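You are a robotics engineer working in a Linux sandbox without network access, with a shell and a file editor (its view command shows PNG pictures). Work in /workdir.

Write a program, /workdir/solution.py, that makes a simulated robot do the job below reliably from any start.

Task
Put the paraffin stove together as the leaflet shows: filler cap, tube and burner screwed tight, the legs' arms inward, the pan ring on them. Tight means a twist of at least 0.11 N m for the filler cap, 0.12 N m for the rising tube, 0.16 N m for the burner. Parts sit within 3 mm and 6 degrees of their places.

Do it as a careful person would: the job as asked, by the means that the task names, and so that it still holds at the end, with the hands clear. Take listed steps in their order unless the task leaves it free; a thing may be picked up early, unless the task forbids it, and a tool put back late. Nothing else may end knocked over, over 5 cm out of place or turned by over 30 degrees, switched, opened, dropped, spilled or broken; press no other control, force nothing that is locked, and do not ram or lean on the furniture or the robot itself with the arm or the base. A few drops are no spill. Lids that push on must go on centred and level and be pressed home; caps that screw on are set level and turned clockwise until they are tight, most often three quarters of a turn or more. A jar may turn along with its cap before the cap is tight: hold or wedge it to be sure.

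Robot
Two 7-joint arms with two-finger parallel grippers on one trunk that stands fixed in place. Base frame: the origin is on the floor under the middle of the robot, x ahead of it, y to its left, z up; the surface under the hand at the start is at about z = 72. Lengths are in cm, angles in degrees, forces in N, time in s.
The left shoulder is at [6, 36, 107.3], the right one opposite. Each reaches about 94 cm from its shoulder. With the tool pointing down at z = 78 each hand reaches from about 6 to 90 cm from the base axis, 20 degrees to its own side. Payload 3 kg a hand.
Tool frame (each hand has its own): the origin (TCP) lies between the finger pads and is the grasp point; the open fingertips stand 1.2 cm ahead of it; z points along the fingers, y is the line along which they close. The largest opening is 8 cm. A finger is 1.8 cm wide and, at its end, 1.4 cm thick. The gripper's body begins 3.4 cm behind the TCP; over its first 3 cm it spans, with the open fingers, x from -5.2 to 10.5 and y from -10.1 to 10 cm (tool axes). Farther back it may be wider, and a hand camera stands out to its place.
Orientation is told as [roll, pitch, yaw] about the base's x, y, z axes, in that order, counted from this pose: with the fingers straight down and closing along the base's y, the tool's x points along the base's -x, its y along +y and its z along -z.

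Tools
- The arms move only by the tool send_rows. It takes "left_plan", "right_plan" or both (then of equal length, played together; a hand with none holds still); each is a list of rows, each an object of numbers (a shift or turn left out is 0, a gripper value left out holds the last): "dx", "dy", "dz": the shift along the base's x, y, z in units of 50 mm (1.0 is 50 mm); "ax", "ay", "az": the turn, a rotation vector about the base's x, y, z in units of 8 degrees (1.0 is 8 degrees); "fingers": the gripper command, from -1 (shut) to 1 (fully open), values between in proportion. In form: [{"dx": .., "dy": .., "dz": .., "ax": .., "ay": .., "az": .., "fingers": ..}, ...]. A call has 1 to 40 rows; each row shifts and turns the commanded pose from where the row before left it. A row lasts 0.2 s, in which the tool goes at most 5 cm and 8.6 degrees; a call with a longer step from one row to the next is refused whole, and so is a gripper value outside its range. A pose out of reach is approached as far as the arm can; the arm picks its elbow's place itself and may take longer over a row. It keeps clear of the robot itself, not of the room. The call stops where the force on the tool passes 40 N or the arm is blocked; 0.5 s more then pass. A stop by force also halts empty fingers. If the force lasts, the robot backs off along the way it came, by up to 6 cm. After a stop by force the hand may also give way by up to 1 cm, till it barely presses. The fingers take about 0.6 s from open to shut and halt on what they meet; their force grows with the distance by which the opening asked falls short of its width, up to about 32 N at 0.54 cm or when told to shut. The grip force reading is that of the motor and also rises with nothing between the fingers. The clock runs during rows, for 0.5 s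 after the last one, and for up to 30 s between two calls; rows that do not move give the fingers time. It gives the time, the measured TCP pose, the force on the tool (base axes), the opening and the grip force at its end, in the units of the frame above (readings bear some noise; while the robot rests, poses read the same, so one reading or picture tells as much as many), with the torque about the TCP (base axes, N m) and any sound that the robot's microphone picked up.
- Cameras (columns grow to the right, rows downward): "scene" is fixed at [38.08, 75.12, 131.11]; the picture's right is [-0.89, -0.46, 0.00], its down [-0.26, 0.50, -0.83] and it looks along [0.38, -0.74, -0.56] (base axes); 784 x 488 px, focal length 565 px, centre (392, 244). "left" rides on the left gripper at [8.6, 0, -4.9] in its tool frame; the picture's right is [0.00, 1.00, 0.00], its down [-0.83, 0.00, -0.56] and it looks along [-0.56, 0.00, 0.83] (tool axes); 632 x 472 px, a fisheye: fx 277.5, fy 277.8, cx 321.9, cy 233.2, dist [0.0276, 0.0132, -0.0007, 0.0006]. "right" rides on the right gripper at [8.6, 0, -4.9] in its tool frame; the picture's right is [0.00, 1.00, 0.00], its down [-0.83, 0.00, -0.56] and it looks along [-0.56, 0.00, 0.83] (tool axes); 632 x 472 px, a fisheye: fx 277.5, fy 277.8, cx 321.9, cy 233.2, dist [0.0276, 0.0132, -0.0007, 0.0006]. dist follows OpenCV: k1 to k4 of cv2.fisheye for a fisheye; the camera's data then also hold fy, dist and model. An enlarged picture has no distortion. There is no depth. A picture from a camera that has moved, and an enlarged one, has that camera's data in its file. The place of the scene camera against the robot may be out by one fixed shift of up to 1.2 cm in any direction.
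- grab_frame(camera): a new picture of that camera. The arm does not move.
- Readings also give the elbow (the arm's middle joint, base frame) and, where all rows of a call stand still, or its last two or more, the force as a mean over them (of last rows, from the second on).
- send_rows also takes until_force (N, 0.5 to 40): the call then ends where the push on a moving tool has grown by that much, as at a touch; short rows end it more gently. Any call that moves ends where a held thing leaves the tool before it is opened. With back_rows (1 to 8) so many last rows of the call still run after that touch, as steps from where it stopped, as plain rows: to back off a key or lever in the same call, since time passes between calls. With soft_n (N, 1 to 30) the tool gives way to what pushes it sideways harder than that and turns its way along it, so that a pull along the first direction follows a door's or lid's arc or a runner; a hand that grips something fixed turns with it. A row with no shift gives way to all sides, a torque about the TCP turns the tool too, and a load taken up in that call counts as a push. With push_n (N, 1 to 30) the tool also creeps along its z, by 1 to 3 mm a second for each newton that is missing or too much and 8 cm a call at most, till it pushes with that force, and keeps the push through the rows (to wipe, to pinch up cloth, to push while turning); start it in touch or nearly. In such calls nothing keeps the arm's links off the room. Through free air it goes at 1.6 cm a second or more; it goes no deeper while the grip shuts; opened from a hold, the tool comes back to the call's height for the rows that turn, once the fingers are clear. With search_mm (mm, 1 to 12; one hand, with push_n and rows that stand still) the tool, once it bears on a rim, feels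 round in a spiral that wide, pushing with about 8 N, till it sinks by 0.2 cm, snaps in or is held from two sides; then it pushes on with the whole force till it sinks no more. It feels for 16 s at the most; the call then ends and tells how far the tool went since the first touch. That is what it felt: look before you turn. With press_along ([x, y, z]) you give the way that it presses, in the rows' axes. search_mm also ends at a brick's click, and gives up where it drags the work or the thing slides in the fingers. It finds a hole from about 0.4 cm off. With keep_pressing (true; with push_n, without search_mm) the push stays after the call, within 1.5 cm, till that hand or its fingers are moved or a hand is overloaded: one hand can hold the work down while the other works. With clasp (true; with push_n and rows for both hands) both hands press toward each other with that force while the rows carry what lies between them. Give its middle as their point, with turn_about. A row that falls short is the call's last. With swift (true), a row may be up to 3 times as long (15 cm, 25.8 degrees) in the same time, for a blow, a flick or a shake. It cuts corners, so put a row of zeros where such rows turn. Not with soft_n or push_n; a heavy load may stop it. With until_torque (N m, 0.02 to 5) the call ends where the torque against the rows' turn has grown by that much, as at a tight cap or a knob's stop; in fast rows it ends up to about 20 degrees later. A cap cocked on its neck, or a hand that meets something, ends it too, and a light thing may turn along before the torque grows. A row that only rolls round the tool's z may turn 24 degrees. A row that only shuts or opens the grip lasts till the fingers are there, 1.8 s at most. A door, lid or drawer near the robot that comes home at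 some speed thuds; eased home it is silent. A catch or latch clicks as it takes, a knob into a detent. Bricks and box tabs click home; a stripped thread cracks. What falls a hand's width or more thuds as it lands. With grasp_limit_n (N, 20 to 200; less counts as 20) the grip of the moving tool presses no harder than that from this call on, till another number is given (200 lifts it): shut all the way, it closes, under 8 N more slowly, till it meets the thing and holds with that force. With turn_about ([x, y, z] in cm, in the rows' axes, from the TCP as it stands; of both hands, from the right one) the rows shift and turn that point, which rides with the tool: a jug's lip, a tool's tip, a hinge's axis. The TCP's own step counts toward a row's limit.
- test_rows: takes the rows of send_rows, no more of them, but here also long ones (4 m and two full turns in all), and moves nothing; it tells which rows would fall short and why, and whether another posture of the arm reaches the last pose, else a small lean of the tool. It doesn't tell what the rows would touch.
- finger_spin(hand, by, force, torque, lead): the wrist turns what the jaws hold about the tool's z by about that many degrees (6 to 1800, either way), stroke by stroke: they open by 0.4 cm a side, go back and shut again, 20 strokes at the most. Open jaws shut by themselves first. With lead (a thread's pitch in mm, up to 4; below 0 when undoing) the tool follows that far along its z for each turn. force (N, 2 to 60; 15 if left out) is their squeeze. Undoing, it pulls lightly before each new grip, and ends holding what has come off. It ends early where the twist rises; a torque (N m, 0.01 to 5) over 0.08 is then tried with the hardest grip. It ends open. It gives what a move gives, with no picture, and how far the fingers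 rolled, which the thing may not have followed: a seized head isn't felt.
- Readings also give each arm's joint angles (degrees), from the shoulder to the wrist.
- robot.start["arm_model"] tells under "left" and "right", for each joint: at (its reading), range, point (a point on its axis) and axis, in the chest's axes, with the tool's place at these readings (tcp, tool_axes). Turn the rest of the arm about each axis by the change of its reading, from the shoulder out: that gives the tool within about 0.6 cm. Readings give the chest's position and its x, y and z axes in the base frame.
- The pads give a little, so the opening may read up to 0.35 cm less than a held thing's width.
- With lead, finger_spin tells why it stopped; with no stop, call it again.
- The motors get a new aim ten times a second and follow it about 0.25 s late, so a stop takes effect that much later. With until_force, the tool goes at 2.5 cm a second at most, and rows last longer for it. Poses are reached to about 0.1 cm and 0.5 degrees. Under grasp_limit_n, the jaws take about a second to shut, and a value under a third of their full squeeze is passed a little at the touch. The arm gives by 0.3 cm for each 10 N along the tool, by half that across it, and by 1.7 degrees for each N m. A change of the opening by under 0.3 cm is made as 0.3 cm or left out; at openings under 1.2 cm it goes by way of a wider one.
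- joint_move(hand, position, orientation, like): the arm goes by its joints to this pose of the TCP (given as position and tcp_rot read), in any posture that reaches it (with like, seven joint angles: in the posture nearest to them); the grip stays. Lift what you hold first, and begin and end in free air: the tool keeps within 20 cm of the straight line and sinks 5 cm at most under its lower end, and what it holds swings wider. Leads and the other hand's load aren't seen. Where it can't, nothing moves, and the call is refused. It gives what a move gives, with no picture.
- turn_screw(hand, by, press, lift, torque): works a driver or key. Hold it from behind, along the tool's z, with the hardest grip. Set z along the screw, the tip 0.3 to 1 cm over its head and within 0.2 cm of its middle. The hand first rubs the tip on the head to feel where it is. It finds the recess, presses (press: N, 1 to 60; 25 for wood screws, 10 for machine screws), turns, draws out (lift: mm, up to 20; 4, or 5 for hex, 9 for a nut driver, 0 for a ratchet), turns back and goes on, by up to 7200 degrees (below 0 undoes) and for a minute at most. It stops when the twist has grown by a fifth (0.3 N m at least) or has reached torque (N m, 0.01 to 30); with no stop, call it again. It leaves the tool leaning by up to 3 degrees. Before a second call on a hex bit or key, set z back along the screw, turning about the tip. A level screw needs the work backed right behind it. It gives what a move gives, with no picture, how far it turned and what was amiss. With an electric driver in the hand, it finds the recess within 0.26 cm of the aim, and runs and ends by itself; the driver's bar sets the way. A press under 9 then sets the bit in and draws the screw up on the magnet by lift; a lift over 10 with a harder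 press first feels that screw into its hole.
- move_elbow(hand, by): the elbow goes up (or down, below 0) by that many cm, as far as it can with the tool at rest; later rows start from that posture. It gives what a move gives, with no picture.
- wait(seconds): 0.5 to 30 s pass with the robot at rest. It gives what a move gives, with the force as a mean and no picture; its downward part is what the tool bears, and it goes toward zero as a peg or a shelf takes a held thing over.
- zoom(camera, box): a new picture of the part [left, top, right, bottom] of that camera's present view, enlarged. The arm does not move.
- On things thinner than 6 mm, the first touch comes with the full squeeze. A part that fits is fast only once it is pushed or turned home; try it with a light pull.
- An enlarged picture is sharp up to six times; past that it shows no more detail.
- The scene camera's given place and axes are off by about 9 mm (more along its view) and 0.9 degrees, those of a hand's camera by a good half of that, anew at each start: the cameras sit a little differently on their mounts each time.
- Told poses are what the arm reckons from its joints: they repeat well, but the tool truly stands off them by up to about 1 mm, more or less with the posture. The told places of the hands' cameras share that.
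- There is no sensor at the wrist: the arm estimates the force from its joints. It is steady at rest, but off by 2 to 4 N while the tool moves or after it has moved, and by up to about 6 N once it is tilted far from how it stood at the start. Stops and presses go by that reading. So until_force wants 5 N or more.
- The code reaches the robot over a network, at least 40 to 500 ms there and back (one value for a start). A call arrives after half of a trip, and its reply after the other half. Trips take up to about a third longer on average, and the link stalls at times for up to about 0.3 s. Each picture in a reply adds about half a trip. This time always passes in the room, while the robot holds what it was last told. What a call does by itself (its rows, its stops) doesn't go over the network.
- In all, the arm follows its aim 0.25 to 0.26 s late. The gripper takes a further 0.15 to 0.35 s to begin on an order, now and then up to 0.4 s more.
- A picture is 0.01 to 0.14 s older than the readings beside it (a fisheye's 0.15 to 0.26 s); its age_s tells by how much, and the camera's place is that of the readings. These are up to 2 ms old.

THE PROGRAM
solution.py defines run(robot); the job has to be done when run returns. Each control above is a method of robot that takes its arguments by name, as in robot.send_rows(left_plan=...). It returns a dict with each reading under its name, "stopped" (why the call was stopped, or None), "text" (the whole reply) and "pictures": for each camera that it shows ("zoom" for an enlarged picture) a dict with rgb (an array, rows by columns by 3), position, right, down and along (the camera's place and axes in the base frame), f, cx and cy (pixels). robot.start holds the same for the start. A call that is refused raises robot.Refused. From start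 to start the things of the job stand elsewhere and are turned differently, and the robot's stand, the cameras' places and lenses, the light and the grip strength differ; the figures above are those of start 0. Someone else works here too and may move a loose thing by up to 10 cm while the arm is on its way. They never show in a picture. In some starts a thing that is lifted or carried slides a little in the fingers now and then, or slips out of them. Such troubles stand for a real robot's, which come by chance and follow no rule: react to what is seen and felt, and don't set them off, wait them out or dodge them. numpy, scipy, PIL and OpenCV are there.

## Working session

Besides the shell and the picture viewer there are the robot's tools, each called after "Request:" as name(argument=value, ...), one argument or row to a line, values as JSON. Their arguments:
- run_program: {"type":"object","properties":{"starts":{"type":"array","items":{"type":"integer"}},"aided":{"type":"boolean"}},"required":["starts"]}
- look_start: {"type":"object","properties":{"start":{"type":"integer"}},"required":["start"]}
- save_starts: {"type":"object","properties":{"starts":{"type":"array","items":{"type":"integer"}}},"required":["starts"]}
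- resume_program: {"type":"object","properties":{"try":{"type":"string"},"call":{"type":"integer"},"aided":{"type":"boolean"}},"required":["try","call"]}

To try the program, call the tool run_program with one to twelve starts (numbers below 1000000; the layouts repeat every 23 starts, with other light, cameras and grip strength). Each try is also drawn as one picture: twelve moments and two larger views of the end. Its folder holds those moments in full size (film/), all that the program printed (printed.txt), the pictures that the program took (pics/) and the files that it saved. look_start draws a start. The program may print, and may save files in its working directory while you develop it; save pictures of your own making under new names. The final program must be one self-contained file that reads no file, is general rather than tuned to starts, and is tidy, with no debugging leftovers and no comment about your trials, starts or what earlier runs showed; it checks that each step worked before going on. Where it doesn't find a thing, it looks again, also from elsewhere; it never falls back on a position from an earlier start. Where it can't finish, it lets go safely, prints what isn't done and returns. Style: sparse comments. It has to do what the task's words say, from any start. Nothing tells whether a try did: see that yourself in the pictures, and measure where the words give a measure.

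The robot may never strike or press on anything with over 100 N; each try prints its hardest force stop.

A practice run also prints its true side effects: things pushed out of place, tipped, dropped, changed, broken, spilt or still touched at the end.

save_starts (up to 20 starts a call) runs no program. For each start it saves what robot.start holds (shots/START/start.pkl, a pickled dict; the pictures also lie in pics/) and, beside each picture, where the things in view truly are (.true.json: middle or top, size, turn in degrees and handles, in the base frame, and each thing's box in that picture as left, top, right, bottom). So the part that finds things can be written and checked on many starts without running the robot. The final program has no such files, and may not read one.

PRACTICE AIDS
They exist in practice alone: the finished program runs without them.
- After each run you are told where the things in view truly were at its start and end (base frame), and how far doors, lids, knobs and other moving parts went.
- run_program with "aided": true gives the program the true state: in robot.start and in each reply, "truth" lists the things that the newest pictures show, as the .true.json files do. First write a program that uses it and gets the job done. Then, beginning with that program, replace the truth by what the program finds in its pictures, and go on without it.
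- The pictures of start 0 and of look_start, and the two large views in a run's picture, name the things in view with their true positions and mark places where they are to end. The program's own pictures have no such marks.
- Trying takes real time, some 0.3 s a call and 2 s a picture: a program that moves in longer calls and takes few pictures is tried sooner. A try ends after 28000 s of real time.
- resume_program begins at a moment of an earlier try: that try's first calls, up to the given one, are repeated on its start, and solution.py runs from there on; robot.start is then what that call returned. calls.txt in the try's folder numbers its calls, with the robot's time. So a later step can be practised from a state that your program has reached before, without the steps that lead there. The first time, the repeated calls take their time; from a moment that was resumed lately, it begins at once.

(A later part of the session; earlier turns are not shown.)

```bash
cd /workdir/dev && cat p2_models.py p6_bench.py
```

```text
# ---------------------------------------------------------------- shapes of the things

SOCKET_RADIUS, SOCKET_FLOOR, SOCKET_TOP, SOCKET_ANGLES = 7.04, 2.0, 5.0, (90, 210, 330)
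FILLER_AT = (0.0, -4.3)


def tank_mesh():
    dome = [(4.45 + 1.74 * np.cos(t), 4.27 + 2.0 * np.sin(t)) for t in np.linspace(0, 1.3, 7)]
    pump = [(0, 0), (0.9, 0), (0.9, 1.25), (1.04, 1.25), (1.04, 2.06), (0.2, 2.06), (0.2, 3.2), (0.9, 3.34), (0.9, 3.55), (0, 3.8)]
    socket = [(0.82, 0.52, 0), (0.855, 0.555, SOCKET_TOP), (0.72, 0.42, SOCKET_TOP), (0.57, 0.27, 4.7)]
    return Mesh(
        lathe([(0, 1.54), (6.265, 1.54), (6.265, 1.7), (6.19, 1.9)] + dome + [(0, 6.5)]),
        lathe([(0, 6), (1.2, 6), (1.2, 7.0), (0.385, 7.0), (0.385, 7.85), (0.29, 8.0), (0, 8.0)], 24),
        lathe([(0, 5.3), (1.1, 5.3), (1.1, 7.2), (0.48, 7.2), (0.48, 7.92), (0.4, 8.1), (0, 8.1)], 24, pose((*FILLER_AT, 0))),
        lathe(pump, 20, flat(0, 0, 0, 30) @ pose((5.6, 0, 4.65), rot((0, 68, 0)))),
        *[stack(socket, flat(0, 0, 0, a) @ pose((SOCKET_RADIUS, 0, 0))) for a in SOCKET_ANGLES])


def pad_edges(opening):
    lines = []
    for side in (1, -1):
        for ends in (((0.741, 0.15, 1.083), (0.741, 0.85, 1.083)), ((0.865, 0.954, 0.85), (0.865, 0.954, -0.45)),
                     ((0.78, 0.811, -0.584), (-0.72, 0.811, -0.584)), ((-0.807, 0.12, -0.584), (-0.807, 0.75, -0.584))):
            lines.append([(x, side * (opening / 2 + y), z) for x, y, z in ends])
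    return Mesh(wires=lines)


def finger_faces(opening):
    """Slightly oversized fingers and palm, as what hides things from the hand's camera."""
    solids = [box((-2.2, -10.2, -10), (2.2, 10.2, -3.3))]
    for side in (1, -1):
        for low, high in (((-0.95, -0.04, -0.66), (0.95, 1.6, 1.3)), ((-1.0, 0.75, -1.6), (1.0, 2.4, -0.5)),
                          ((-1.1, 1.2, -3.4), (1.1, 2.9, -1.5))):
            y = sorted(side * (opening / 2 + v) for v in (low[1], high[1]))
            solids.append(box((low[0], y[0], low[2]), (high[0], y[1], high[2])))
    return Mesh(*solids).faces_at(np.eye(4))


PROFILES = {
    "filler cap": (12, [(0, 1.0), (0.52, 1.0), (0.52, 0), (1.1, 0), (1.1, 1.2), (0.8, 1.4), (0, 1.4)]),
    "rising tube": (12, [(0, 1.2), (0.43, 1.2), (0.43, 0.08), (0.52, 0), (1.1, 0), (1.1, 2.2), (0.75, 2.4), (0.75, 3.2),
                         (0.9, 3.2), (0.9, 3.4), (0.385, 3.4), (0.385, 4.5), (0.29, 4.7), (0, 4.7)]),
    "spirit cup": (48, [(0.45, 0), (2.0, 0), (2.2, 0.2), (2.2, 1.2), (2.05, 1.2), (2.05, 0.5), (2.02, 0.4), (1.95, 0.33), (1.85, 0.3),
                        (0.45, 0.3), (0.45, 0)]),
    "burner": (48, [(0, 1.2), (0.43, 1.2), (0.43, 0), (1.3, 0), (1.3, 1.6), (2.1, 2.1), (2.1, 3.2), (0.8, 3.2), (0.8, 3.85),
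                    (0.65, 4.0), (0, 4.0)]),
    "inner cap": (48, [(0, 1.0), (0.9, 1.0), (0.9, 0), (1.25, 0), (1.25, 1.15), (1.1, 1.3), (0, 1.3)]),
    "outer cap": (48, [(0, 1.5), (1.4, 1.5), (1.4, 0), (1.8, 0), (1.8, 1.55), (1.4, 1.8), (0, 1.8)]),
    "pan ring": (48, [(4.8, 0), (6.2, 0), (6.2, 0.77), (4.8, 0.77), (4.8, 0)]),
}
MESHES = {name: Mesh(lathe(profile, sides)) for name, (sides, profile) in PROFILES.items()}
MESHES["tank"] = tank_mesh()
LEGS = ("first leg", "second leg", "third leg")
MESHES.update(dict.fromkeys(LEGS, Mesh(sheet([(-0.5, 14.1), (-0.5, 0), (0.5, 0), (0.5, 16), (-0.1, 16), (-0.5, 15.5),
                                              (-0.5, 15.2), (-3.4, 15.2), (-3.4, 14.7)], 0.2), short_edges=3.0)))
SLOTS = [pose((0, y, 0.8)) for y in (-5.5, 0, 5.5)]
MESHES["holder"] = Mesh(box((-3, -8, 0), (3, 8, 0.8)),
                        *[stack([(1.4, 1.1, 0), (1.4, 1.1, 2.8), (0.68, 0.38, 2.8), (0.57, 0.27, 2.5)], T) for T in SLOTS])

SMALL = ("filler cap", "rising tube", "spirit cup", "burner", "inner cap", "outer cap")
ORDER = SMALL + LEGS + ("pan ring",)
SOCKETS = [flat(0, 0, 0, a) @ pose((SOCKET_RADIUS, 0, SOCKET_FLOOR)) for a in SOCKET_ANGLES]
SEATS = {"filler cap": (*FILLER_AT, 7.2), "rising tube": (0, 0, 7.0), "spirit cup": (0, 0, 10.4), "burner": (0, 0, 10.7),
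         "inner cap": (0, 0, 13.9), "outer cap": (0, 0, 13.9), "pan ring": (0, 0, 17.2)}
TINTS = {"inner cap": "cool", "outer cap": "dark", "pan ring": "dark", **dict.fromkeys(LEGS, "cool")}


# ---------------------------------------------------------------- what is known of the table

THINGS = ("tank", "holder") + ORDER
PARKED = {"left": pose((40, 40, 104), DOWN), "right": pose((40, -40, 104), DOWN)}
OUTLOOKS = [[(76, 33, 74, 0), (76, 3, 74, -12), (76, -28, 74, 0)],
            [(72, 44, 70, 20), (72, 18, 66, -25), (72, -12, 66, 25), (72, -38, 70, -20)],
            [(80, 26, 62, 25), (66, 26, 84, 0), (66, 0, 84, -20), (80, -4, 62, 30), (66, -24, 84, 0)]]
SURE = collections.defaultdict(lambda: 0.6, {"tank": 0.52, "holder": 0.5, "pan ring": 0.5})
LEG_TOP = np.array([-1.2, 0, 15.0])
THREAD = {"filler cap": 0.45, "rising tube": 0.5, "burner": 0.5}


class Trouble(Exception):
    """A step didn't go as planned; it may be tried again."""


def extent(name):
    return min(norm(MESHES[name].V - middle(name), axis=1).max(), 8.5)


def aligned(name, goal, T):
    """The goal, turned about its axis to match T where the thing is round."""
    M = inv(goal) @ T
    return goal if name in LEGS else goal @ flat(0, 0, 0, heading((M[0, 0] + M[1, 1], M[1, 0] - M[0, 1])))


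def in_place(name, T, goal):
    off = inv(goal) @ T
    turn = norm(rotvec(off)) if name in LEGS else angle(off[:3, 2], EZ)
    return norm(off[:2, 3]) < 0.25 and abs(off[2, 3]) < 0.22 and turn < 6


def fit_standing_leg(T, views, blockers):
    """Fits a leg that stands in a slot, where it may lean a few degrees any way."""
    mesh, pivot, ticks = MESHES[LEGS[0]], apply(T, (0, 0, 1.3)), np.arange(-4.5, 4.6, 0.25)
    leans = np.array(list(itertools.product(ticks, ticks[6:-6], [0]))) @ T[:3, :3].T
    probe = Probe(mesh.near(LEG_TOP, 5), T, views[0], 0, blockers)
    if len(probe.P) < 12:
        return T, 0.0
    uv, width = views[0].project(pivot + (probe.P - pivot) @ rot(-leans)), max(1.0, 0.04 * views[0].scale(apply(T, LEG_TOP)))
    step = norm(views[0].sample(uv + width * probe.normal) - views[0].sample(uv - width * probe.normal), axis=-1)
    match = (step ** 2 / (step ** 2 + 150)).mean(1).reshape(len(ticks), -1)
    peaks = np.flatnonzero(match == ndimage.maximum_filter(match, 3))
    return max((fit(mesh, turned(T, pivot, leans[k]), views, (0.1, 0.1, 0.06, 1, 1, 2), blockers)
                for k in sorted(peaks, key=lambda k: -match.flat[k])[:5]), key=second)


class Bench:
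    def __init__(self, robot):
        readings = dict(robot.start)
        self.arms = {side: Arm(robot, side, readings) for side in SHOULDERS}
        self.loose, self.mounted, self.held = {}, {}, None
        self.bare = np.zeros(GRID.shape[:2], bool)
        self.leaflet = 0.0, flat(92, 0, TABLE)
        self.lost_at, self.upset, self.rounds = [], set(), 0

    def poses(self):
        known = dict(self.loose)
        if "tank" in known:
            known.update({name: known["tank"] @ T for name, T in self.mounted.items()})
        return known

    def missing(self):
        return [name for name in THINGS if name not in self.loose and name not in self.mounted
                and not (self.held and self.held.name == name)]

    def forget(self, name):
        for leg in LEGS:
            if name == "holder" and self.in_holder(leg):
                del self.loose[leg]
        if name in self.loose:
            self.lost_at.append(self.loose.pop(name)[:2, 3])

    def lose(self, name, T):
        """Notes that a part may have fallen from the pose T."""
        self.upset.add(name)
        self.lost_at.append(T[:2, 3])

    def in_holder(self, name):
        return name in LEGS and name in self.loose and "holder" in self.loose and self.loose[name][2, 2] > 0.95 and any(
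            norm(apply(self.loose["holder"], S[:3, 3]) - self.loose[name][:3, 3]) < 1 for S in SLOTS)

    def free_slots(self):
        slots = [self.loose["holder"] @ S for S in SLOTS]
        return [S for S in slots if all(norm(S[:3, 3] - self.loose[leg][:3, 3]) > 1.5 for leg in LEGS if leg in self.loose)]

    def seats(self, name):
        tank = self.loose["tank"]
        if name not in LEGS:
            return [tank @ pose(SEATS[name])]
        return [tank @ S for S in SOCKETS
                if all(norm((S - self.mounted[leg])[:2, 3]) > 2 for leg in LEGS if leg in self.mounted)]

    def resting_seats(self, name):
        """Where a part comes to rest when it is set on the stove."""
        return [shifted(S, EZ * THREAD.get(name, 0)) for S in self.seats(name)]

    def room(self, *without):
        board = np.array([(0.55 * h, y, h) for h in range(0, 28) for y in range(-70, 50)], float)
        return Room(np.concatenate([apply(self.leaflet[1], board)] + [
            apply(T, MESHES[name].cloud) for name, T in self.poses().items() if name not in without]))

    def blockers(self, arm, name, table=True):
        faces = [arm.blockers()]
        if self.held and self.held.name != name:
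            faces.append(MESHES[self.held.name].faces_at(self.held.T))
        return faces + [MESHES[other].faces_at(T) for other, T in self.poses().items() if table and other != name]

    def region(self):
        """The cells of the grid where the stove's things may be."""
        return (GRID[..., 1] > -52) & ((apply(inv(self.leaflet[1]), GRID)[..., 0] < -1.5) | (self.leaflet[0] < 0.3))

    def margin(self):
        """For each cell of the grid, how far it lies inside the usable part of the table."""
        labels, _ = ndimage.label(ndimage.binary_opening(self.bare, iterations=3))
        top = np.argwhere(labels == np.bincount(labels[labels > 0]).argmax())
        inside = cv2.fillConvexPoly(np.zeros(labels.shape, np.uint8), cv2.convexHull(np.int32(top[:, ::-1])), 1) > 0
        return ndimage.distance_transform_edt(inside & self.region()) * CELL

    # moving about

    def way(self, arm, goal, opening, lowest):
        """Two corners that take the hand up, across and down to the goal, as low as is safe."""
        room, boxes, start = self.room(), hand_boxes(opening), arm.aim
        base = max(start[2, 3], goal[2, 3], lowest)
        for level in base + np.arange(0, 25, 1.5):
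            A, B = (shifted(T, EZ * (level - T[2, 3])) for T in (start, goal))
            if all(self.passes(room, arm, T, boxes) for T in arm.between(A, B, 1.5, 10)):
                return A, B
        raise Trouble("there is no clear way")

    def passes(self, room, arm, T, boxes):
        if min(gaps.min() for gaps in room.gaps(arm.side, T, boxes)) < 0.9:
            return False
        if not self.held or self.held.arm is not arm:
            return True
        load = apply(T @ self.held.H, MESHES[self.held.name].cloud[::3])
        return load[:, 2].min() > TABLE + 0.9 and room.tree.query(load, distance_upper_bound=1.0)[0].min() > 0.9

    def park(self, arm):
        if norm(arm.aim[:3, 3] - PARKED[arm.side][:3, 3]) > 2:
            self.move(arm, PARKED[arm.side], 8, TABLE + 24)

    def make_room(self, arm):
        self.park(next(other for other in self.arms.values() if other is not arm))

    def reaches(self, arm, *targets):
        self.make_room(arm)
        return arm.can_reach(*targets)

    def travel(self, arm, goal, opening=None, lowest=0.0):
        self.make_room(arm)
        self.move(arm, goal, opening, lowest)

    def move(self, arm, goal, opening, lowest):
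        A, B = self.way(arm, goal, max(arm.opening, opening or 0), lowest)
        stopped = arm.go(A, step=2.5) if norm(A - arm.aim) > 0.1 else None
        C = shifted(goal, EZ * (np.clip(TABLE + 21, goal[2, 3], B[2, 3]) - goal[2, 3]))
        stopped = stopped or arm.go(B, C, opening=opening, step=3)
        stopped = stopped or (arm.go(goal, step=1.5, until_force=15) if C[2, 3] > goal[2, 3] + 0.01 else None)
        off = inv(goal) @ arm.T
        if stopped or norm(off[:3, 3]) > 0.8 or norm(rotvec(off)) > 3:
            self.lost_at.append(arm.T[:2, 3])
            raise Trouble(stopped or f"the {arm.side} hand fell short")

    # looking

    def inspect(self, arm, name, T, spread, search=0.6):
        """Looks closely at a thing near the pose T; returns its pose and how well that matches."""
        blockers = self.blockers(arm, name)
        if name in LEGS and T[2, 2] > 0.95:
            return fit_standing_leg(T, [arm.look(apply(T, LEG_TOP), 3.8), arm.look(apply(T, (0, 0, 4.5)), 3)], blockers)
        view = arm.look(apply(T, middle(name)), extent(name) + 0.4 + search)
        return fit(MESHES[name], T, [view], spread, blockers, search)

    def survey(self, wanted=THINGS):
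        """Looks where things were lost and then all over the table, each time from other places, till they are found."""
        def absent():
            return [name for name in self.missing() if name in wanted]

        for place in self.lost_at[-3:]:
            for azimuth in (0, 35, -35):
                if absent():
                    self.scan(place, 74, azimuth)
        self.lost_at.clear()
        for _ in OUTLOOKS:
            if not absent():
                return
            for x, y, elevation, azimuth in OUTLOOKS[self.rounds % len(OUTLOOKS)]:
                if absent() or not self.rounds:
                    self.scan((x, y), elevation, azimuth)
            self.rounds += 1
            self.upset.update(absent())
        if absent():
            raise Trouble("not found: " + ", ".join(absent()))

    def scan(self, place, elevation=74, azimuth=0, arm=None):
        """Checks the known things in a wide picture and looks for the others. Tells whether anything has changed."""
        point = np.array([*np.clip(place, (66, -40), (80, 44)), TABLE])
        arm = self.held.arm if self.held else arm or self.arms["left" if point[1] > -2 else "right"]
        outlooks = [view_pose(point, 42, lower, azimuth) for lower in range(elevation, 40, -3)]
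        outlooks = [T for T in outlooks if wrist(arm.side, T[:3, 3], T[:3, 2])[0] < 69]
        if not outlooks:
            return False
        self.travel(arm, outlooks[0], None if self.held else 8, TABLE + 24)
        seen, before = Overview(arm.look(point, 26), np.concatenate(self.blockers(arm, None, False))), dict(self.loose)
        self.bare |= seen.bare_table()
        if self.leaflet[0] < 0.6:
            self.leaflet = max(self.leaflet, seen.leaflet_foot(), key=first)
        seen.cover(self.poses())
        for name, T in before.items():
            on_table = apply(T, MESHES[name].V)[:, 2].min() < TABLE + 0.5
            if name in self.loose and on_table and seen.share_seen(name, T) > (0.5 if name == "tank" else 0.7):
                rating, _, there = seen.refit(name, T)
                if rating < 0.22 or norm(apply(there, middle(name)) - apply(T, middle(name))) > 0.45:
                    self.forget(name)
        for group in (["tank"], ["holder"], ["pan ring"], SMALL, LEGS):
            seen.cover(self.poses())
            self.identify(arm, seen, [name for name in group if name in self.missing()])
            if group == ["holder"]:
                self.check_slots(arm, seen)
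                self.check_seats(arm, seen)
        if not self.missing():
            self.lost_at.clear()
        return any(self.loose.get(name) is not before.get(name) for name in THINGS)

    def identify(self, arm, seen, names):
        names = names[:1] if names and names[0] in LEGS else names
        guesses = [g for name in names for g in seen.guesses(name, name in self.upset, self.region()) if g[0] > 0.25]
        guesses.sort(key=first, reverse=True)
        while guesses:
            centre = apply(guesses[0][2], middle(guesses[0][1]))
            close = [norm((apply(T, middle(name)) - centre)[:2]) < 2.5 for _, name, T in guesses]
            rivals = list(itertools.compress(guesses, close))[:8]
            if names == ["tank"]:
                rivals = [(0, "tank", rivals[0][2] @ flat(0, 0, 0, turn)) for turn in (0, 120, 240)]
            view, rated = arm.look(centre, max(extent(name) for _, name, _ in rivals) + 1.2), []
            for _, name, T in rivals:
                tilt = 0 if abs(T[2, 2]) > 0.9 or name in LEGS else 3
                riders = [MESHES[part].faces_at(T @ S) for part, S in self.mounted.items() if name == "tank"]
                T, score = fit(MESHES[name], T, [view], (0.3, 0.3, 0.02 + tilt / 50, tilt, tilt, 8), seen.blockers(name) + riders, 0.4)
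                rated.append((score * (1 + seen.contrast(name, T)), score, name, T))
            _, score, name, T = max(rated, key=first)
            if score > SURE[name]:
                self.loose[name] = T
                seen.cover(self.poses())
            guesses = [g for g, c in zip(guesses, close) if not c and g[1] not in self.loose]

    def check_slots(self, arm, seen):
        """Looks for missing legs in the holder."""
        for S in self.free_slots() if "holder" in self.loose else ():
            names = [name for name in LEGS if name in self.missing()]
            if names and seen.view.inside(seen.view.project(apply(S, LEG_TOP)), 30):
                view = arm.look(apply(S, middle(names[0])), 8.5)
                T, score = max((fit_standing_leg(S @ flat(0, 0, 0, turn), [view], seen.blockers(names[0]))
                                for turn in (0, 180)), key=second)
                if score > SURE[names[0]]:
                    self.loose[names[0]] = T
                    seen.cover(self.poses())

    def check_seats(self, arm, seen):
        """Looks whether the part that was lost has come to sit on the stove."""
        due = next((name for name in ORDER if name not in self.mounted), None)
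        for name in LEGS if due in LEGS else [due]:
            for seat in self.resting_seats(name) if name in self.upset and "tank" in self.loose else ():
                if name in self.missing() and seen.view.inside(seen.view.project(seat[:3, 3]), 60):
                    self.find_on(arm, name, seat, "tank", 0.72)

    def find_on(self, arm, name, seat, base, sure):
        """Looks for a part at a seat and notes how it sits there; False if it isn't seen."""
        T, score = self.inspect(arm, name, seat, (0.15, 0.15, 0.06, 2, 2, 6 if name in SCREWED[:2] else 0), 0.4)
        if score >= sure and base == "tank" and in_place(name, T, seat):
            self.mounted[name] = inv(self.loose["tank"]) @ (T if name in LEGS else aligned(name, seat, T))
        elif score >= sure:
            self.loose[name] = T
        return score >= sure
```

```bash
cd /workdir/dev && cat p8_job.py p9_run.py dbg.py e11.py mk.sh
```

```text
# ---------------------------------------------------------------- the job

PITCH = {"filler cap": 0.15, "rising tube": 0.125, "burner": 0.125}
PRESS = {"filler cap": 9, "rising tube": 10, "burner": 13}
GRIP_HEIGHT = {"filler cap": 1.45, "rising tube": 2.55, "burner": 3.0}
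STROKE = 240
FOOTPRINT = ([((0, 0, 0), 6.2)] + [(S[:3, 3], 1.0) for S in SOCKETS]
             + [(apply(flat(0, 0, 0, 30), (r, 0, 0)), 1.1) for r in (7, 8.6)])


class Job(Hands):
    def __init__(self, robot):
        super().__init__(robot)
        self.tight, self.work_place, self.bad_places = set(), None, []

    def undone(self):
        return [name for name in ORDER if name not in (self.tight if name in SCREWED else self.mounted)]

    # the tank's place

    def work_places(self):
        """Poses for the tank with their costs and the small things in the way, the best first."""
        tank, todo = self.loose["tank"], self.undone()
        x, y, turn = (a.ravel() for a in np.meshgrid(np.arange(58, 84.0), np.arange(-16, 34.0), (0, -20, 20, -45, 45)))
        moves = np.vstack([np.zeros(3), np.column_stack([x - tank[0, 3], y - tank[1, 3], turn])])

        def at(point, share=1.0):
            a = np.radians(heading(tank[:3, 0]) + share * moves[:, 2])
            offset = np.column_stack([np.cos(a), np.sin(a)]) * point[0] + np.column_stack([-np.sin(a), np.cos(a)]) * point[1]
            return tank[:2, 3] + share * moves[:, :2] + offset

        cost = norm(moves[:, :2], axis=1) / 15 + abs(moves[:, 2]) / 90 + moves.any(1)
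        nearest_leg = min((self.loose[leg][:3, 3] for leg in LEGS if leg in self.loose), key=norm, default=None)
        sockets = iter(inv(tank) @ S for S in self.seats(LEGS[0]))
        tall = [apply(self.loose[leg], MESHES[leg].cloud) for leg in LEGS if leg in self.loose]
        tall = cKDTree(np.concatenate(tall + [np.zeros((1, 3))])[:, :2])
        for name in todo:
            seat = at(next(sockets)[:3, 3] if name in LEGS else SEATS[name])
            source = nearest_leg if name in LEGS else self.poses()[name][:3, 3]
            if name in SCREWED:
                cost += np.minimum(*(np.where(strain(side, seat) < 4.5, strain(side, seat) ** 2 / 12, 50)
                                     + strain(side, source) ** 2 / 100 for side in SHOULDERS))
                cost += 50 * (tall.query(seat)[0] < SPIN_RADIUS)
            else:
                cost += np.minimum(*(strain(side, seat) ** 2 / 70 + strain(side, source) ** 2 / 50 for side in SHOULDERS))
        cost += 50 * (self.margin()[cells(at((0, 0)))] < 9.5) * moves.any(1)
        for T in self.bad_places:
            cost += 20 * (norm(at((0, 0)) - T[:2, 3], axis=1) < 4)
        blocked = {}
        for name, T in self.loose.items():
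            if name != "tank":
                cloud = apply(T, MESHES[name].cloud)
                tree = cKDTree(cloud[cloud[:, 2] < TABLE + 9][::2, :2])
                gaps = [np.min([tree.query(at(c, share), distance_upper_bound=10)[0] - r for c, r in FOOTPRINT], 0)
                        for share in np.linspace(0, 1, 9)]
                blocked[name] = moves.any(1) & ((np.min(gaps, 0) < min(0.7, gaps[0][0] - 0.1)) | (gaps[-1] < 1.5))
                cost += blocked[name] * (50 if name in LEGS or name == "holder" else 0.4 if T[2, 2] < 0.5 else 1.6)
        for _ in range(10):
            k = cost.argmin()
            if cost[k] < 50:
                yield nudged(tank, np.r_[moves[k, :2], 0, 0, 0, moves[k, 2]]), [name for name in blocked if blocked[name][k]]
            cost[norm((moves - moves[k]) * (1, 1, 0.1), axis=1) < 2.5] = np.inf

    def place_tank(self):
        """Takes one step toward having the tank where the hands can work on it."""
        tank = self.loose["tank"]
        for goal, in_the_way in self.work_places():
            if norm(goal - tank) < 0.01:
                self.work_place = goal[:3, 3]
                return
            slide = [nudged(tank, share * np.r_[goal[:3, 3] - tank[:3, 3], rotvec(goal[:3, :3] @ tank[:3, :3].T)])
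                     for share in np.linspace(0, 1, 7)]
            room = self.room("tank", *self.mounted, *in_the_way)
            riders = [apply(T, MESHES[name].cloud) for name, T in self.mounted.items()]
            for plan in plans("tank", tank, [goal], room, TILTS[:11], riders)[:6]:
                arm, boxes = self.arms[plan.side], hand_boxes(plan.width + 0.6)
                if (all(room.cost(plan.side, T @ plan.grip, boxes) < np.inf for T in slide)
                        and self.reaches(arm, *(T @ plan.grip for T in slide[::3]))):
                    if not in_the_way:
                        return self.drag_tank(plan)
                    if self.shift(in_the_way[0], np.concatenate([apply(T, MESHES["tank"].cloud[::5]) for T in slide])):
                        return
                    break
        self.work_place = tank[:3, 3]

    def drag_tank(self, plan):
        if self.take("tank", plan):
            arm = self.held.arm
            try:
                arm.go(shifted(plan.goal, EZ * 0.05) @ inv(self.held.H), step=0.8, turn=3, until_force=18)
            finally:
                self.loose["tank"] = flat(*self.held.T[:2, 3], TABLE, heading(self.held.T[:3, 0]))
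                self.release(arm)
            self.scan(plan.goal[:2, 3], arm=arm)
            if "tank" in self.loose and norm((self.loose["tank"] - plan.goal)[:3, 3]) < 1:
                self.work_place = plan.goal[:3, 3]

    # screwing

    def spinner(self, name):
        """An arm that can turn a part through a whole stroke at its seat."""
        room, boxes = self.room(name), hand_boxes(BITES[name][1] + 0.8)
        point = self.seats(name)[0][:3, 3] + EZ * (GRIP_HEIGHT[name] + 0.1)
        for side in sorted(self.arms, key=lambda side: wrist(side, point, -EZ)[0]):
            stroke = [with_roll(side, point, -EZ, ROLL_RANGE[side][1] - 20 - a) for a in range(0, STROKE + 31, 10)]
            if all(room.cost(side, T, boxes) < np.inf for T in stroke):
                return self.arms[side]
        return None

    def gauge(self, arm, name):
        """Sees how a part stands on its stud; returns how far it has yet to go down, or None if that can't be seen."""
        tank = self.loose["tank"]
        found, score = fit(MESHES["tank"], tank, [arm.look(self.seats(name)[0][:3, 3] - EZ, 5.5)],
                           (0.3, 0.3, 0.06, 0, 0, 0.7), self.blockers(arm, "tank"), 0.45)
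        if score < 0.45:
            self.withdraw(arm)
            self.forget("tank")
            raise Trouble("the tank isn't where it was")
        self.loose["tank"] = found
        T, seat = self.poses()[name], self.seats(name)[0]
        view, blockers = arm.look(apply(T, middle(name)), extent(name) + 0.8), self.blockers(arm, name)
        T, score = max((fit(MESHES[name], shifted(T, EZ * up) @ flat(0, 0, 0, turn), [view], (0.02, 0.02, 0.2, 0, 0, 8), blockers)
                        for up in (-0.2, -0.08, 0.05) for turn in (0, 15)), key=second)
        if score < 0.5:
            return None
        self.mounted[name] = flat(*SEATS[name][:2], T[2, 3] - found[2, 3], heading((inv(found) @ T)[:3, 0]))
        return T[2, 3] - seat[2, 3]

    def twist(self, arm, name, turn):
        """Turns the gripped part clockwise under a push; returns how far the tank went along."""
        rows = int(np.ceil(abs(turn) / (5 if abs(turn) <= 30 else 15)))
        poses = [nudged(arm.aim, np.r_[0, 0, 0, 0, 0, -turn * k / rows]) for k in range(rows + 1)]
        stopped = arm.follow(poses[:1] + poses, push_n=PRESS[name])
        arm.aim = pose((*poses[-1][:2, 3], arm.T[2, 3]), poses[-1][:3, :3]) if not stopped else arm.T
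        tank, part, view = self.loose["tank"], self.poses()[name], arm.frame()
        blockers = [arm.blockers(), MESHES[name].faces_at(part)]
        found = max((fit(MESHES["tank"], turned(tank, part[:3, 3], -EZ * a), [view], (0.15, 0.15, 0.06, 0, 0, 3), blockers)
                     for a in np.linspace(0, turn, int(abs(turn) / 6) + 1)), key=second)[0]
        along = wrap(heading(tank[:3, 0]) - heading(found[:3, 0]))
        if abs(along) > 1 or norm((found - tank)[:2, 3]) > 0.15:
            self.loose["tank"] = found
        self.mounted[name] = self.mounted[name] @ flat(0, 0, 0, along - turn)
        return along

    def screw(self, arm, name):
        """Turns a part down its thread till the tank, pressed onto the table, turns along or the hardest grip slips."""
        opening, resistance, slips, turn_left = BITES[name][1] + 0.8, 0.0, 0, (THREAD[name] / PITCH[name] + 3) * 360

        def grip_pose(above=0.0):
            T = self.poses()[name]
            G = with_roll(arm.side, T[:3, 3] + EZ * (GRIP_HEIGHT[name] + above), -EZ, ROLL_RANGE[arm.side][1] - 35)
            return nudged(G, np.r_[0, 0, 0, 0, 0, wrap(heading(T[:3, 0]) - heading(G[:3, 0]), 30)])

        def resists():
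            return resistance >= 12 or slips >= 3 or turn_left <= 0

        self.travel(arm, grip_pose(4), opening)
        self.gauge(arm, name)
        for _ in range(16):
            arm.go(grip_pose(), step=0.5, turn=20)
            free = ((self.gauge(arm, name) or 0) - 0.08) / PITCH[name] * 360
            arm.go(grip_pose())
            arm.settle(grip_pose())
            arm.grip(0, grasp_limit_n=200)
            stroke = STROKE if abs(arm.opening - BITES[name][1]) < 0.4 else 0
            while stroke and not resists():
                turn = min(stroke, 120 if free > 120 and resistance < 2 else 24)
                along = self.twist(arm, name, turn)
                stroke, free, turn_left = stroke - turn, free - turn, turn_left - turn
                resistance = max(along, resistance + along - 1.5, 0)
                if abs(apply(inv(arm.T), self.poses()[name][:3, 3])[0]) > 0.4:
                    stroke, slips = 0, slips + (free < 480)
            arm.go(shifted(arm.aim, EZ * 0.03 * max(arm.reading("force")[2] - 2, 0)))
            arm.grip(opening)
            if resists():
                break
        gap = self.gauge(arm, name)
        self.withdraw(arm)
        if not resists() or (gap or 0) > 0.2:
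            raise Trouble(f"the {name} didn't come tight")
        self.tight.add(name)

    # the whole

    def step(self):
        """Does the next thing that the assembly needs."""
        self.check_hold()
        self.free_fingers()
        if self.held:
            return self.deliver()
        if self.missing():
            return self.survey()
        name = self.undone()[0]
        if name in LEGS:
            name = min((leg for leg in LEGS if leg in self.loose), key=lambda leg: self.loose[leg][0, 3])
        if self.work_place is None or norm(self.work_place - self.loose["tank"][:3, 3]) > 3:
            return self.place_tank()
        arm = self.spinner(name) if name in SCREWED else None
        if arm and name in self.mounted:
            return self.screw(arm, name)
        if arm or name not in SCREWED:
            plan = self.choose(name, self.resting_seats(name), STEEP if name == "pan ring" else TILTS)
            if plan:
                return self.take(name, plan, "tank")
            if self.shift(name):
                return None
        self.work_place = None
        self.bad_places.append(self.loose["tank"])
        raise Trouble(f"there is no way to fit the {name} from here")

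    def calibrate(self):
        for arm in self.arms.values():
            if arm.calibrate() < 0.7:
                self.park(arm)
                arm.calibrate()

    def put_aside(self):
        if self.held:
            self.held.base, self.held.tries = None, 1
            self.deliver()

    def put_down_here(self):
        if self.held:
            arm = self.held.arm
            arm.go(shifted(arm.aim, -EZ * (self.held.T[2, 3] - TABLE)), step=0.4, until_force=8)
            self.release(arm)


def attempt(action, *arguments):
    """Runs one action; False if it went wrong."""
    try:
        action(*arguments)
    except Exception as trouble:
        print(f"{type(trouble).__name__}: {trouble}")
        return False
    return True


def run(robot):
    job = Job(robot)
    attempt(job.calibrate)
    setbacks = steps = 0
    while job.undone() and setbacks < 16 and steps < 60 and job.rounds < 12:
        before = len(job.undone())
        setbacks += not attempt(job.step)
        steps += 1
        if len(job.undone()) < before:
            setbacks = steps = 0
    for action in (job.check_hold, job.put_aside, job.put_down_here, job.free_fingers):
        attempt(action)
    for arm in job.arms.values():
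        attempt(job.park, arm)
    print("Not done: " + ", ".join(job.undone()) if job.undone() else "The stove is assembled.")
import pickle
from PIL import Image
np.set_printoptions(precision=3,suppress=True,linewidth=170)
def save(name,view,arm=None,items=(),blockers=(),mesh=None):
    d=dict(view.picture); d['T']=view.T
    if arm is not None: d['tool']=arm.T; d['opening']=arm.opening
    d['items']=[(n,T) for n,T in items]; d['blockers']=[np.float32(x) for x in blockers]
    pickle.dump(d,open(name+'.pkl','wb'))
    im=view.rgb.copy()
    for n,T in items:
        p=Probe(mesh or MESHES[n],T,view,3,blockers)
        if len(p.P):
            st,pl=p.peaks(); q=(st*np.exp(-.5*(pl/1.5)**2)).max(1)
            for uv,s in zip(p.uv,q): cv2.circle(im,tuple(np.rint(uv*16).astype(int)),14,(0,255,0) if s>.4 else (255,0,0),-1,cv2.LINE_AA,4)
    Image.fromarray(im).save(name+'.png')
def show(a,tag=''):
    L=a.readings; h=a.side
    print(tag,'t',L['time_s'],'p',L[h+'_position'],'rot',L[h+'_tcp_rot'],'F',L[h+'_force'],'T',L[h+'_ft_torque'],'open',L[h+'_opening'],'gf',L[h+'_grasp_force'],'q7',L[h+'_joint angles'][6])
def extra(reply):
    return [l for l in reply['text'].split('\n') if not l.startswith(('left_','right_','chest','time_s'))]
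def truth(readings,name): return [t for t in readings['truth'] if t['name']==name]
def tank_truth(t):
    T=flat(t['centre'][0],t['centre'][1],72,t['yaw']); return T@pose((-.64,-.85,0))
def down(p,yaw=0): return pose(p,rot(EZ*yaw)@DOWN)
import time
NM={'inner cap':'inner burner cap','outer cap':'outer burner cap','tank':'stove tank','holder':'leg holder',**dict.fromkeys(LEGS,'stove leg')}
RD={}
def true_of(name,T):
    off={'tank':(.64,.85,4),**dict.fromkeys(LEGS,(-1.45,0,8))}.get(name,middle(name))
    p=apply(T,off); c=[t for t in RD['r'].get('truth',[]) if t['name']==NM.get(name,name)]
    if not c: return None
    t=min(c,key=lambda t:norm(t['centre']-p)); return t,p-t['centre']
def err(name,T):
    r=true_of(name,T)
    if r is None: return ''
    t,e=r; s='e(%d,%d,%d)'%tuple(np.rint(e*10))
    if name in LEGS or name=='tank': s+='y%.0f'%wrap(heading(T[:3,0])-t['yaw'])
    return s
def report(b):
    print('; '.join(f"{n.split()[0]} {err(n,T)}" for n,T in b.poses().items()))
_fit=fit; FITS=[]
def fit(mesh,T,views,spread,blockers=(),search=0.0):
    r=_fit(mesh,T,views,spread,blockers,search); FITS.append((mesh,views,blockers,r)); del FITS[:-150]; return r
def snap(tag,k=-1):
    mesh,views,bl,(T,s)=FITS[k]; n=([n for n,m in MESHES.items() if m.V is mesh.V]+['tank'])[0]
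    for i,v in enumerate(views): save(f"{tag}{'_%d'%i if i else ''}",v,None,[(n,T)],bl,mesh)
def setup(b):
    RD['r']=b.arms['left'].readings
    class D(dict):
        def __setitem__(s,n,T):
            ks=[k for k,f in enumerate(FITS) if f[3][0] is T]
            if ks and RD.get('verbose',1):
                print(f"  {n} {FITS[ks[-1]][3][1]:.2f} {err(n,T)}",end=''); RD['n']=RD.get('n',0)+1; snap(f"s{RD['n']:03d}_{n.split()[0]}",ks[-1])
            dict.__setitem__(s,n,T)
    b.loose=D(b.loose)

import glob,os
def rel(name):
    t={t['name']:t for t in RD['r'].get('truth',[])}
    if 'stove tank' not in t or NM.get(name,name) not in t: return ''
    a,b=t['stove tank'],t[NM.get(name,name)]
    return f"[y{a['yaw']:.0f} foot{b['foot_top_z'][0]} t{b['tilt']} r{wrap(b['yaw']-a['yaw']):.0f}]"
def checkpoint(b):
    d={k:(dict(v) if isinstance(v,dict) else v) for k,v in b.__dict__.items() if not callable(v) and k not in('arms','held')}
    d['held']=b.held and dict(b.held.__dict__,arm=b.held.arm.side)
    d['arms']={s:(a.mount,a.aim) for s,a in b.arms.items()}
    d['where']=RD['r']['left_position']+RD['r']['right_position']
    pickle.dump(d,open(f"ck_{RD['r']['time_s']:.1f}.pkl",'wb'))
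def restore(b,start):
    c=[(abs(float(f.split('ck_')[1][:-4])-start['time_s']),-os.path.getmtime(f),f) for f in glob.glob('/workdir/runs/*/ck_*.pkl')]
    for _,_,f in sorted(c)[:30]:
        d=pickle.load(open(f,'rb'))
        if norm(np.array(d['where'])-np.array(list(start['left_position'])+list(start['right_position'])))<.3: break
    else: raise SystemExit('no checkpoint')
    for s,(m,aim) in d.pop('arms').items(): b.arms[s].mount,b.arms[s].aim=m,aim
    h=d.pop('held'); d.pop('where')
    for k,v in d.items():
        if k=='loose': dict.update(b.loose,v)
        else: setattr(b,k,v)
    if h: b.held=Held.__new__(Held); b.held.__dict__.update(h,arm=b.arms[h['arm']])
def trace(b):
    def hook(n,after):
        f=getattr(b,n)
        def g(*a,**k):
            RD['f0']=len(FITS) and FITS[-1]; RD['H']=b.held and b.held.H.copy()
            r=f(*a,**k); after(r,*a,**k); return r
        setattr(b,n,g)
    def num(): RD['n']=RD.get('n',0)+1; return f"s{RD['n']:03d}"
    def P(s): print(s,end='')
    def took(r,name,p,*a):
        a=b.arms[p.side]; P(f"\n[{RD['r']['time_s']:.0f}] {name[:6]} {p.side[0]} c{p.cost:.0f} {angle((p.start@p.grip)[:3,2],-EZ):.0f}/{angle((p.goal@p.grip)[:3,2],-EZ):.0f}>{p.goal[0,3]:.0f},{p.goal[1,3]:.0f},{p.goal[2,3]:.0f}"+(f" L{max(f[3][1] for f in FITS[-5:] if f[1] is FITS[-1][1])*100:.0f}"+(f" F{a.reading('grasp_force'):.0f}" if name=='filler cap' else '') if r else ' False'))
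    hook('take',took)
    def measured(r):
        h=b.held; k=[i for i,f in enumerate(FITS) if f[3][0] is h.H][-1]; d=inv(RD['H'])@h.H; p=apply(inv(RD['H']),(0,0,0))
        P(f" H{FITS[k][3][1]*100:.0f}"+(e if any(c in (e:=err(h.name,h.T)) for c in '23456789') else '')+(f" d{norm(apply(h.H,p)):.1f}/{norm(rotvec(d)):.0f}" if norm(apply(h.H,p))>.25 or norm(rotvec(d))>2.5 else '')); snap(num()+'_held',k)
    hook('measure',measured)
    hook('lower',lambda r,*a,**k: abs(r)>.1 and P(f" gap{r:.2f}"))
    hook('sight',lambda r,*a: (P(f" S{FITS[-1][3][1]*100:.0f}{'w' if FITS[-1][0].focus[1]>5 else ''}"),snap(num()+'_sight')))
    def confirmed(r,arm,name,goal,base,sure):
        k=max(range(-5,0),key=lambda k:FITS[k][3][1] if FITS[k][1] is FITS[-1][1] else 0); T,q=FITS[k][3]; o=inv(goal)@T
        if r or sure<.7: P(f" C{q*100:.0f}"+(f" {norm(o[:2,3]):.2f},{o[2,3]:.2f},{angle(o[:3,2],EZ):.0f}" if norm(o[:3,3])>.17 or angle(o[:3,2],EZ)>3.5 else '')+('' if name in b.mounted else ' LOOSE')); snap(num()+'_put',k)
    hook('find_on',confirmed)
    hook('gauge',lambda r,arm,name: P(f" {r*100:.0f}" if r is not None else ' g?'))
    hook('twist',lambda r,arm,name,turn: (abs(r)>1.5 and P(f" a{r:.0f}"+(f"/{turn}" if turn!=24 else '')), abs(x:=apply(inv(arm.T),b.poses()[name][:3,3])[0])>.3 and P(f"x{x*10:.0f}")))
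    hook('clings',lambda r,h: (P(f" k{max(f[3][1] for f in FITS[-2:]):.1f}") if max(f[3][1] for f in FITS[-2:])>.45 else 0))
    f0=b.forget
    def forget(n): P(f" -{n[:6]}"); f0(n)
    b.forget=forget
_follow=Arm.follow
def follow(self,poses,opening=None,**o):
    s=_follow(self,poses,opening,**o)
    x=[l for l in extra(self.readings) if any(w in l for w in ('sound','hear','click','crack','thud'))]
    if x: print(' SOUND',x,end='')
    if s and o.get('until_force',99)>=10: print(f" STOP[{self.readings['time_s']:.0f}] {s.split(': ',1)[-1][:26]} left{np.round(poses[-1][:3,3]-self.T[:3,3],1)}",end='')
    return s
Arm.follow=follow

import traceback
_init=Job.__init__
def init(b,robot):
    _init(b,robot); setup(b); trace(b); RD['verbose']=0; RD['b']=b
    if robot.start['time_s']>0: restore(b,robot.start); b.calibrate=lambda: None
    step=b.step
    def st(): checkpoint(b); return step()
    b.step=st
Job.__init__=init
def attempt(action,*a):
    try: action(*a)
    except Exception as t:
        print(f"\nTROUBLE[{RD['r']['time_s']:.0f}]",str(t).split(': ',1)[-1][:50],end='')
        if not isinstance(t,Trouble): traceback.print_exc(-3)
        RD['bad']=RD.get('bad',0)+1
        if FITS: snap(f"trouble{RD['bad']}")
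        if RD['bad']>RD.get('patience',9): RD['b'].rounds=99
        return False
    return True
_run=run
def run(robot):
    _run(robot); b=RD['b']
    if 'truth' in RD['r'] and 'tank' in b.loose:
        a=b.arms['left']; b.travel(a,view_pose(b.loose['tank'][:3,3]+EZ*10,36,55,0),8,TABLE+24); v=a.look(b.loose['tank'][:3,3]+EZ*9,12); save('zfinal',v)
        th=RD['r']['truth']; t=truth(RD['r'],'stove tank')
        if t:
            T=tank_truth(t[0]); out=[]
            for x in th:
                n={v:k for k,v in NM.items()}.get(x['name'],x['name']); p=apply(inv(T),x['centre'])
                if n in LEGS:
                    S=min(SOCKETS,key=lambda S:norm(S[:2,3]-p[:2])); e=apply(inv(S),p)-(-1.45,0,8); out.append('leg(%d,%d,%d)'%tuple(np.rint(e*10))+f"t{x['tilt']}")
                elif n in SEATS:
                    e=p-SEATS[n]-middle(n)
                    if norm(e)>0.17 or x['tilt']>0 or n=='pan ring': out.append(n[:3]+'(%d,%d,%d)'%tuple(np.rint(e*10))+f"t{x['tilt']}")
            print('TRUE',' '.join(out))
        b.park(a)
cd /workdir/dev; cat p0_head.py p1_vision.py p2_models.py p3_arm.py p4_find.py p5_plan.py p6_bench.py p7_hands.py p8_job.py p9_run.py "$@" > ../solution.py; python3 -c "exec(open('/workdir/solution.py').read())"
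```

```bash
cd /workdir/runs && ls | tail -20 && for s in 4 5 6 8; do echo == $s; tail -25 024_start$s/printed.txt | cut -c1-260; done; head -5 024_start8/calls.txt; ls 024_start8 | head -30
```

```text
010_start9
011_start7
012_start7
013_start7
014_start7
015_start7
016_start7
017_start7
018_start7
019_start7
020_start7
021_start0
022_start0
023_start1
023_start2
023_start3
024_start4
024_start5
024_start6
024_start8
== 4

[64] tank l c0 0/0>68,7,72 L78
[100] filler l c0 0/0>64,7,80 L90 F42 STOP[103] the held thing left the to left[-0.  -0.1  0. ]
TROUBLE[103] the held thing left the tool; the commanded pose i
TROUBLE[103] the filler cap slipped out of the fingers
[130] filler l c0 0/0>64,7,80 L90 F42 S84 H92 C94 47 44 38 26 16 3 a4 a18 1 -rising
[290] rising l c1 0/0>73,26,73 False
[317] rising l c1 0/0>73,26,73 L69 STOP[321] the held thing left the to left[-0.1 -0.  -0.4]
TROUBLE[321] the held thing left the tool; the commanded pose i
TROUBLE[321] the rising tube slipped out of the fingers
[352] rising l c5 40/52>68,5,80 L88 S83 H86 C87 48 52 42 34 22 13 8 a2 -2 a12 a11 -2
[591] spirit l c2 18/18>68,5,82 L92 S72 H95 C91
[636] burner l c0 0/0>68,5,83 L83 S78 H83 C84 45 49 44 37 27 19 15 1 a19 5
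[841] inner  l c3 0/0>69,5,86 L82 S76 H89 C92
[881] outer  l c2 0/0>69,5,86 L94 S81 H76 C88
[930] third  r c0 2/0>72,-1,74 L78 S80 H85 k0.5 C90
[979] second r c2 2/0>62,5,74 L77 -tank
TROUBLE[988] the tank isn't where it was S82 H87 k0.9
TROUBLE[1039] the second leg clung to a finger -tank
TROUBLE[1041] the tank isn't where it was S77 H86 k0.7
TROUBLE[1087] the second leg clung to a finger -tank
TROUBLE[1089] the tank isn't where it was S83 H87e(1,1,2)y-1 k0.9
TROUBLE[1133] the second leg clung to a finger
TROUBLE[1133] there is no place for the second legNot done: first leg, second leg, pan ring
TRUE leg(-1,-2,0)t2 leg(385,-310,153)t1 leg(81,197,-12)t2 pan(-104,278,-172)t0
== 5

[64] rising l c4 38/38>67,33,73 L76 H73
[101] tank l c1 0/0>68,16,72 L83
[138] filler l c0 0/0>69,12,80 L90 F39 S72 H89 C83 44 45 37 21 13 8 a4 a9 a23 0
[323] rising l c3 38/52>71,16,80 L84 S77 H85 C85 48 47 42 30 22 14 8 -2 a8 a5 a5 -0
[558] tank l c0 0/0>68,11,72 L77
[589] spirit l c2 18/18>68,11,82 L89 S75 H89 C91
[634] burner l c0 0/0>68,11,83 L85 S75 H81 C81 45 45 41 33 22 15 13 a2 -0 a11 a15 -2
[845] inner  l c3 18/18>68,11,86 L85 S79 H89 C86
[885] outer  l c3 0/0>69,11,86 L89 S75 H72 C87
[928] third  r c0 2/0>67,4,74 L77 S79 H87 C95 0.18,0.13,2
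[971] second r c1 2/0>63,15,74 L82 S79 H81e(0,1,2)y1 k0.9
TROUBLE[1002] the second leg clung to a finger S74w H83 k0.9
TROUBLE[1025] the second leg clung to a finger S77w H86 k0.9
TROUBLE[1048] the second leg clung to a finger S75w H85 k0.9
TROUBLE[1072] the second leg clung to a finger -tank
TROUBLE[1074] the tank isn't where it was S79 H81 k0.8
TROUBLE[1122] the second leg clung to a finger S77 H82 k0.7
TROUBLE[1145] the second leg clung to a finger S79 H83 k0.8
TROUBLE[1169] the second leg clung to a finger S80 H83 k0.8
TROUBLE[1193] the second leg clung to a finger S54w H84 gap2.88
TROUBLE[1211] the second leg didn't go home
TROUBLE[1211] there is no place for the second legNot done: first leg, second leg, pan ring
TRUE leg(-2,0,0)t2 leg(558,-176,152)t1 leg(138,120,-13)t4 pan(382,-43,-172)t0
== 6

[54] tank l c0 0/0>69,2,72 L81
[93] filler r c2 18/18>71,-2,80 L93 F37 S73 H89 C89 46 43 36 22 15 7 a3 a2 a9 a5x6 -1
[262] rising l c3 38/52>70,3,80 L77 S78 H75 C75 48 49 46 33 33 19 4 7 a8 a8 -2
[462] spirit l c1 10/10>71,2,82 L87 S76 H86 C91
[502] burner l c0 0/0>71,2,83 L85 S80 H82 C84 42 46 39 34 24 12 8 -1 a2 a13 -3
[710] inner  l c2 0/0>71,2,86 L83 S76 H88 C86
[749] outer  l c2 10/10>71,2,86 L88 S76 H70 C84
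[790] third  r c1 2/0>64,1,74 L86 S80 H84e(-1,0,2)y0 gap0.15 C87 0.18,0.07,3
[835] second r c1 2/0>75,-4,74 L75 S76 H80e(2,-2,3)y0 d0.1/3 gap1.11
TROUBLE[857] the second leg didn't go home S78 H80e(2,-2,2)y1 STOP[877] the force on the tool chan left[ 0.  0. -1.] gap0.85
TROUBLE[879] the second leg didn't go home S78 H82e(2,-3,3)y0 gap1.44
TROUBLE[898] the second leg didn't go home S79 H81e(3,-3,2)y0 gap0.68 k0.9
TROUBLE[922] the second leg clung to a finger -tank
TROUBLE[924] the tank isn't where it was -holder S77 H82e(2,-2,3)y-0 gap1.24
TROUBLE[968] the second leg didn't go home S77 H80e(1,-2,1)y0 gap0.88
TROUBLE[988] the second leg didn't go home S80 H79e(1,-4,3)y0 gap0.17 k0.7
TROUBLE[1014] the second leg clung to a finger S82 H79e(1,-4,3)y1 gap0.18 k0.7
TROUBLE[1038] the second leg clung to a finger S54w H77e(1,-5,3)y1 gap3.09
TROUBLE[1055] the second leg didn't go home
TROUBLE[1055] there is no place for the second legNot done: first leg, second leg, pan ring
TRUE leg(-2,0,0)t1 leg(254,358,153)t0 leg(99,-83,-13)t5 pan(139,-309,-172)t0
== 8
[54] tank l c1 0/0>66,6,72 L78
[85] filler l c0 0/0>62,8,80 L87 F44 STOP[88] the held thing left the to left[ 0.  -0.1  0.1]
TROUBLE[88] the held thing left the tool; the commanded pose i
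TROUBLE[88] the filler cap slipped out of the fingers
[117] filler l c2 0/0>70,24,73 L88 F44 H84
[156] filler l c3 38/52>62,8,80 L96 F44 S86 H80 C96 47 47 39 31 22 10 a12 1
[309] rising l c1 1/0>79,48,73 L64 H62 gap0.11
[349] rising l c4 38/52>66,5,80 L84 S76 H82 C86 51 50 42 34 28 17 21 a2/120 2 a11 a12 -1
TROUBLE[499] there is no way to fit the spirit cup from here
[533] tank l c0 0/0>69,8,72 L76
[574] spirit r c2 18/18>69,8,82 L85 S77 H87 C86
[620] burner l c1 10/10>69,8,83 L84 S72 H81 C85 45 48 44 32 23 15 5 3 a6 a11 1
[811] inner  l c3 0/0>69,8,86 L84 S76 H95 gap0.62
TROUBLE[826] the inner cap didn't go home S76 H95 C90
[858] outer  l c2 0/0>69,8,86 L92 S75 H68 C88
[901] third  r c0 2/0>68,1,74 L91 S76 H91e(1,-2,0)y-0 d0.3/2 C96
[942] second r c1 2/0>64,12,74 L92 S79 H91 k0.9
TROUBLE[969] the second leg clung to a finger -tank
TROUBLE[970] the tank isn't where it was S75 H91 k0.7
TROUBLE[1018] the second leg clung to a finger -tank
TROUBLE[1019] the tank isn't where it was S77 H92 k0.7
TROUBLE[1054] the second leg clung to a finger -tank
TROUBLE[1055] the tank isn't where it was
TROUBLE[1069] there is no place for the second legNot done: first leg, second leg, pan ring
TRUE leg(-2,0,0)t2 leg(461,-227,153)t1 leg(71,174,-12)t2 pan(-2,309,-172)t0
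1 0.1 s grab_frame
2 0.3 s grab_frame
3 0.4 s grab_frame
4 0.9 s zoom
5 1.0 s zoom
calls.txt
ck_1017.6.pkl
ck_1019.1.pkl
ck_1053.9.pkl
ck_117.0.pkl
ck_129.8.pkl
ck_155.6.pkl
ck_176.1.pkl
ck_27.1.pkl
ck_283.6.pkl
ck_309.3.pkl
ck_321.2.pkl
ck_348.7.pkl
ck_363.8.pkl
ck_499.0.pkl
ck_5.2.pkl
ck_545.1.pkl
ck_574.2.pkl
ck_590.2.pkl
ck_619.8.pkl
ck_636.0.pkl
ck_67.3.pkl
ck_790.2.pkl
ck_810.8.pkl
ck_826.3.pkl
ck_835.6.pkl
ck_84.8.pkl
ck_858.4.pkl
ck_87.7.pkl
ck_876.3.pkl
```

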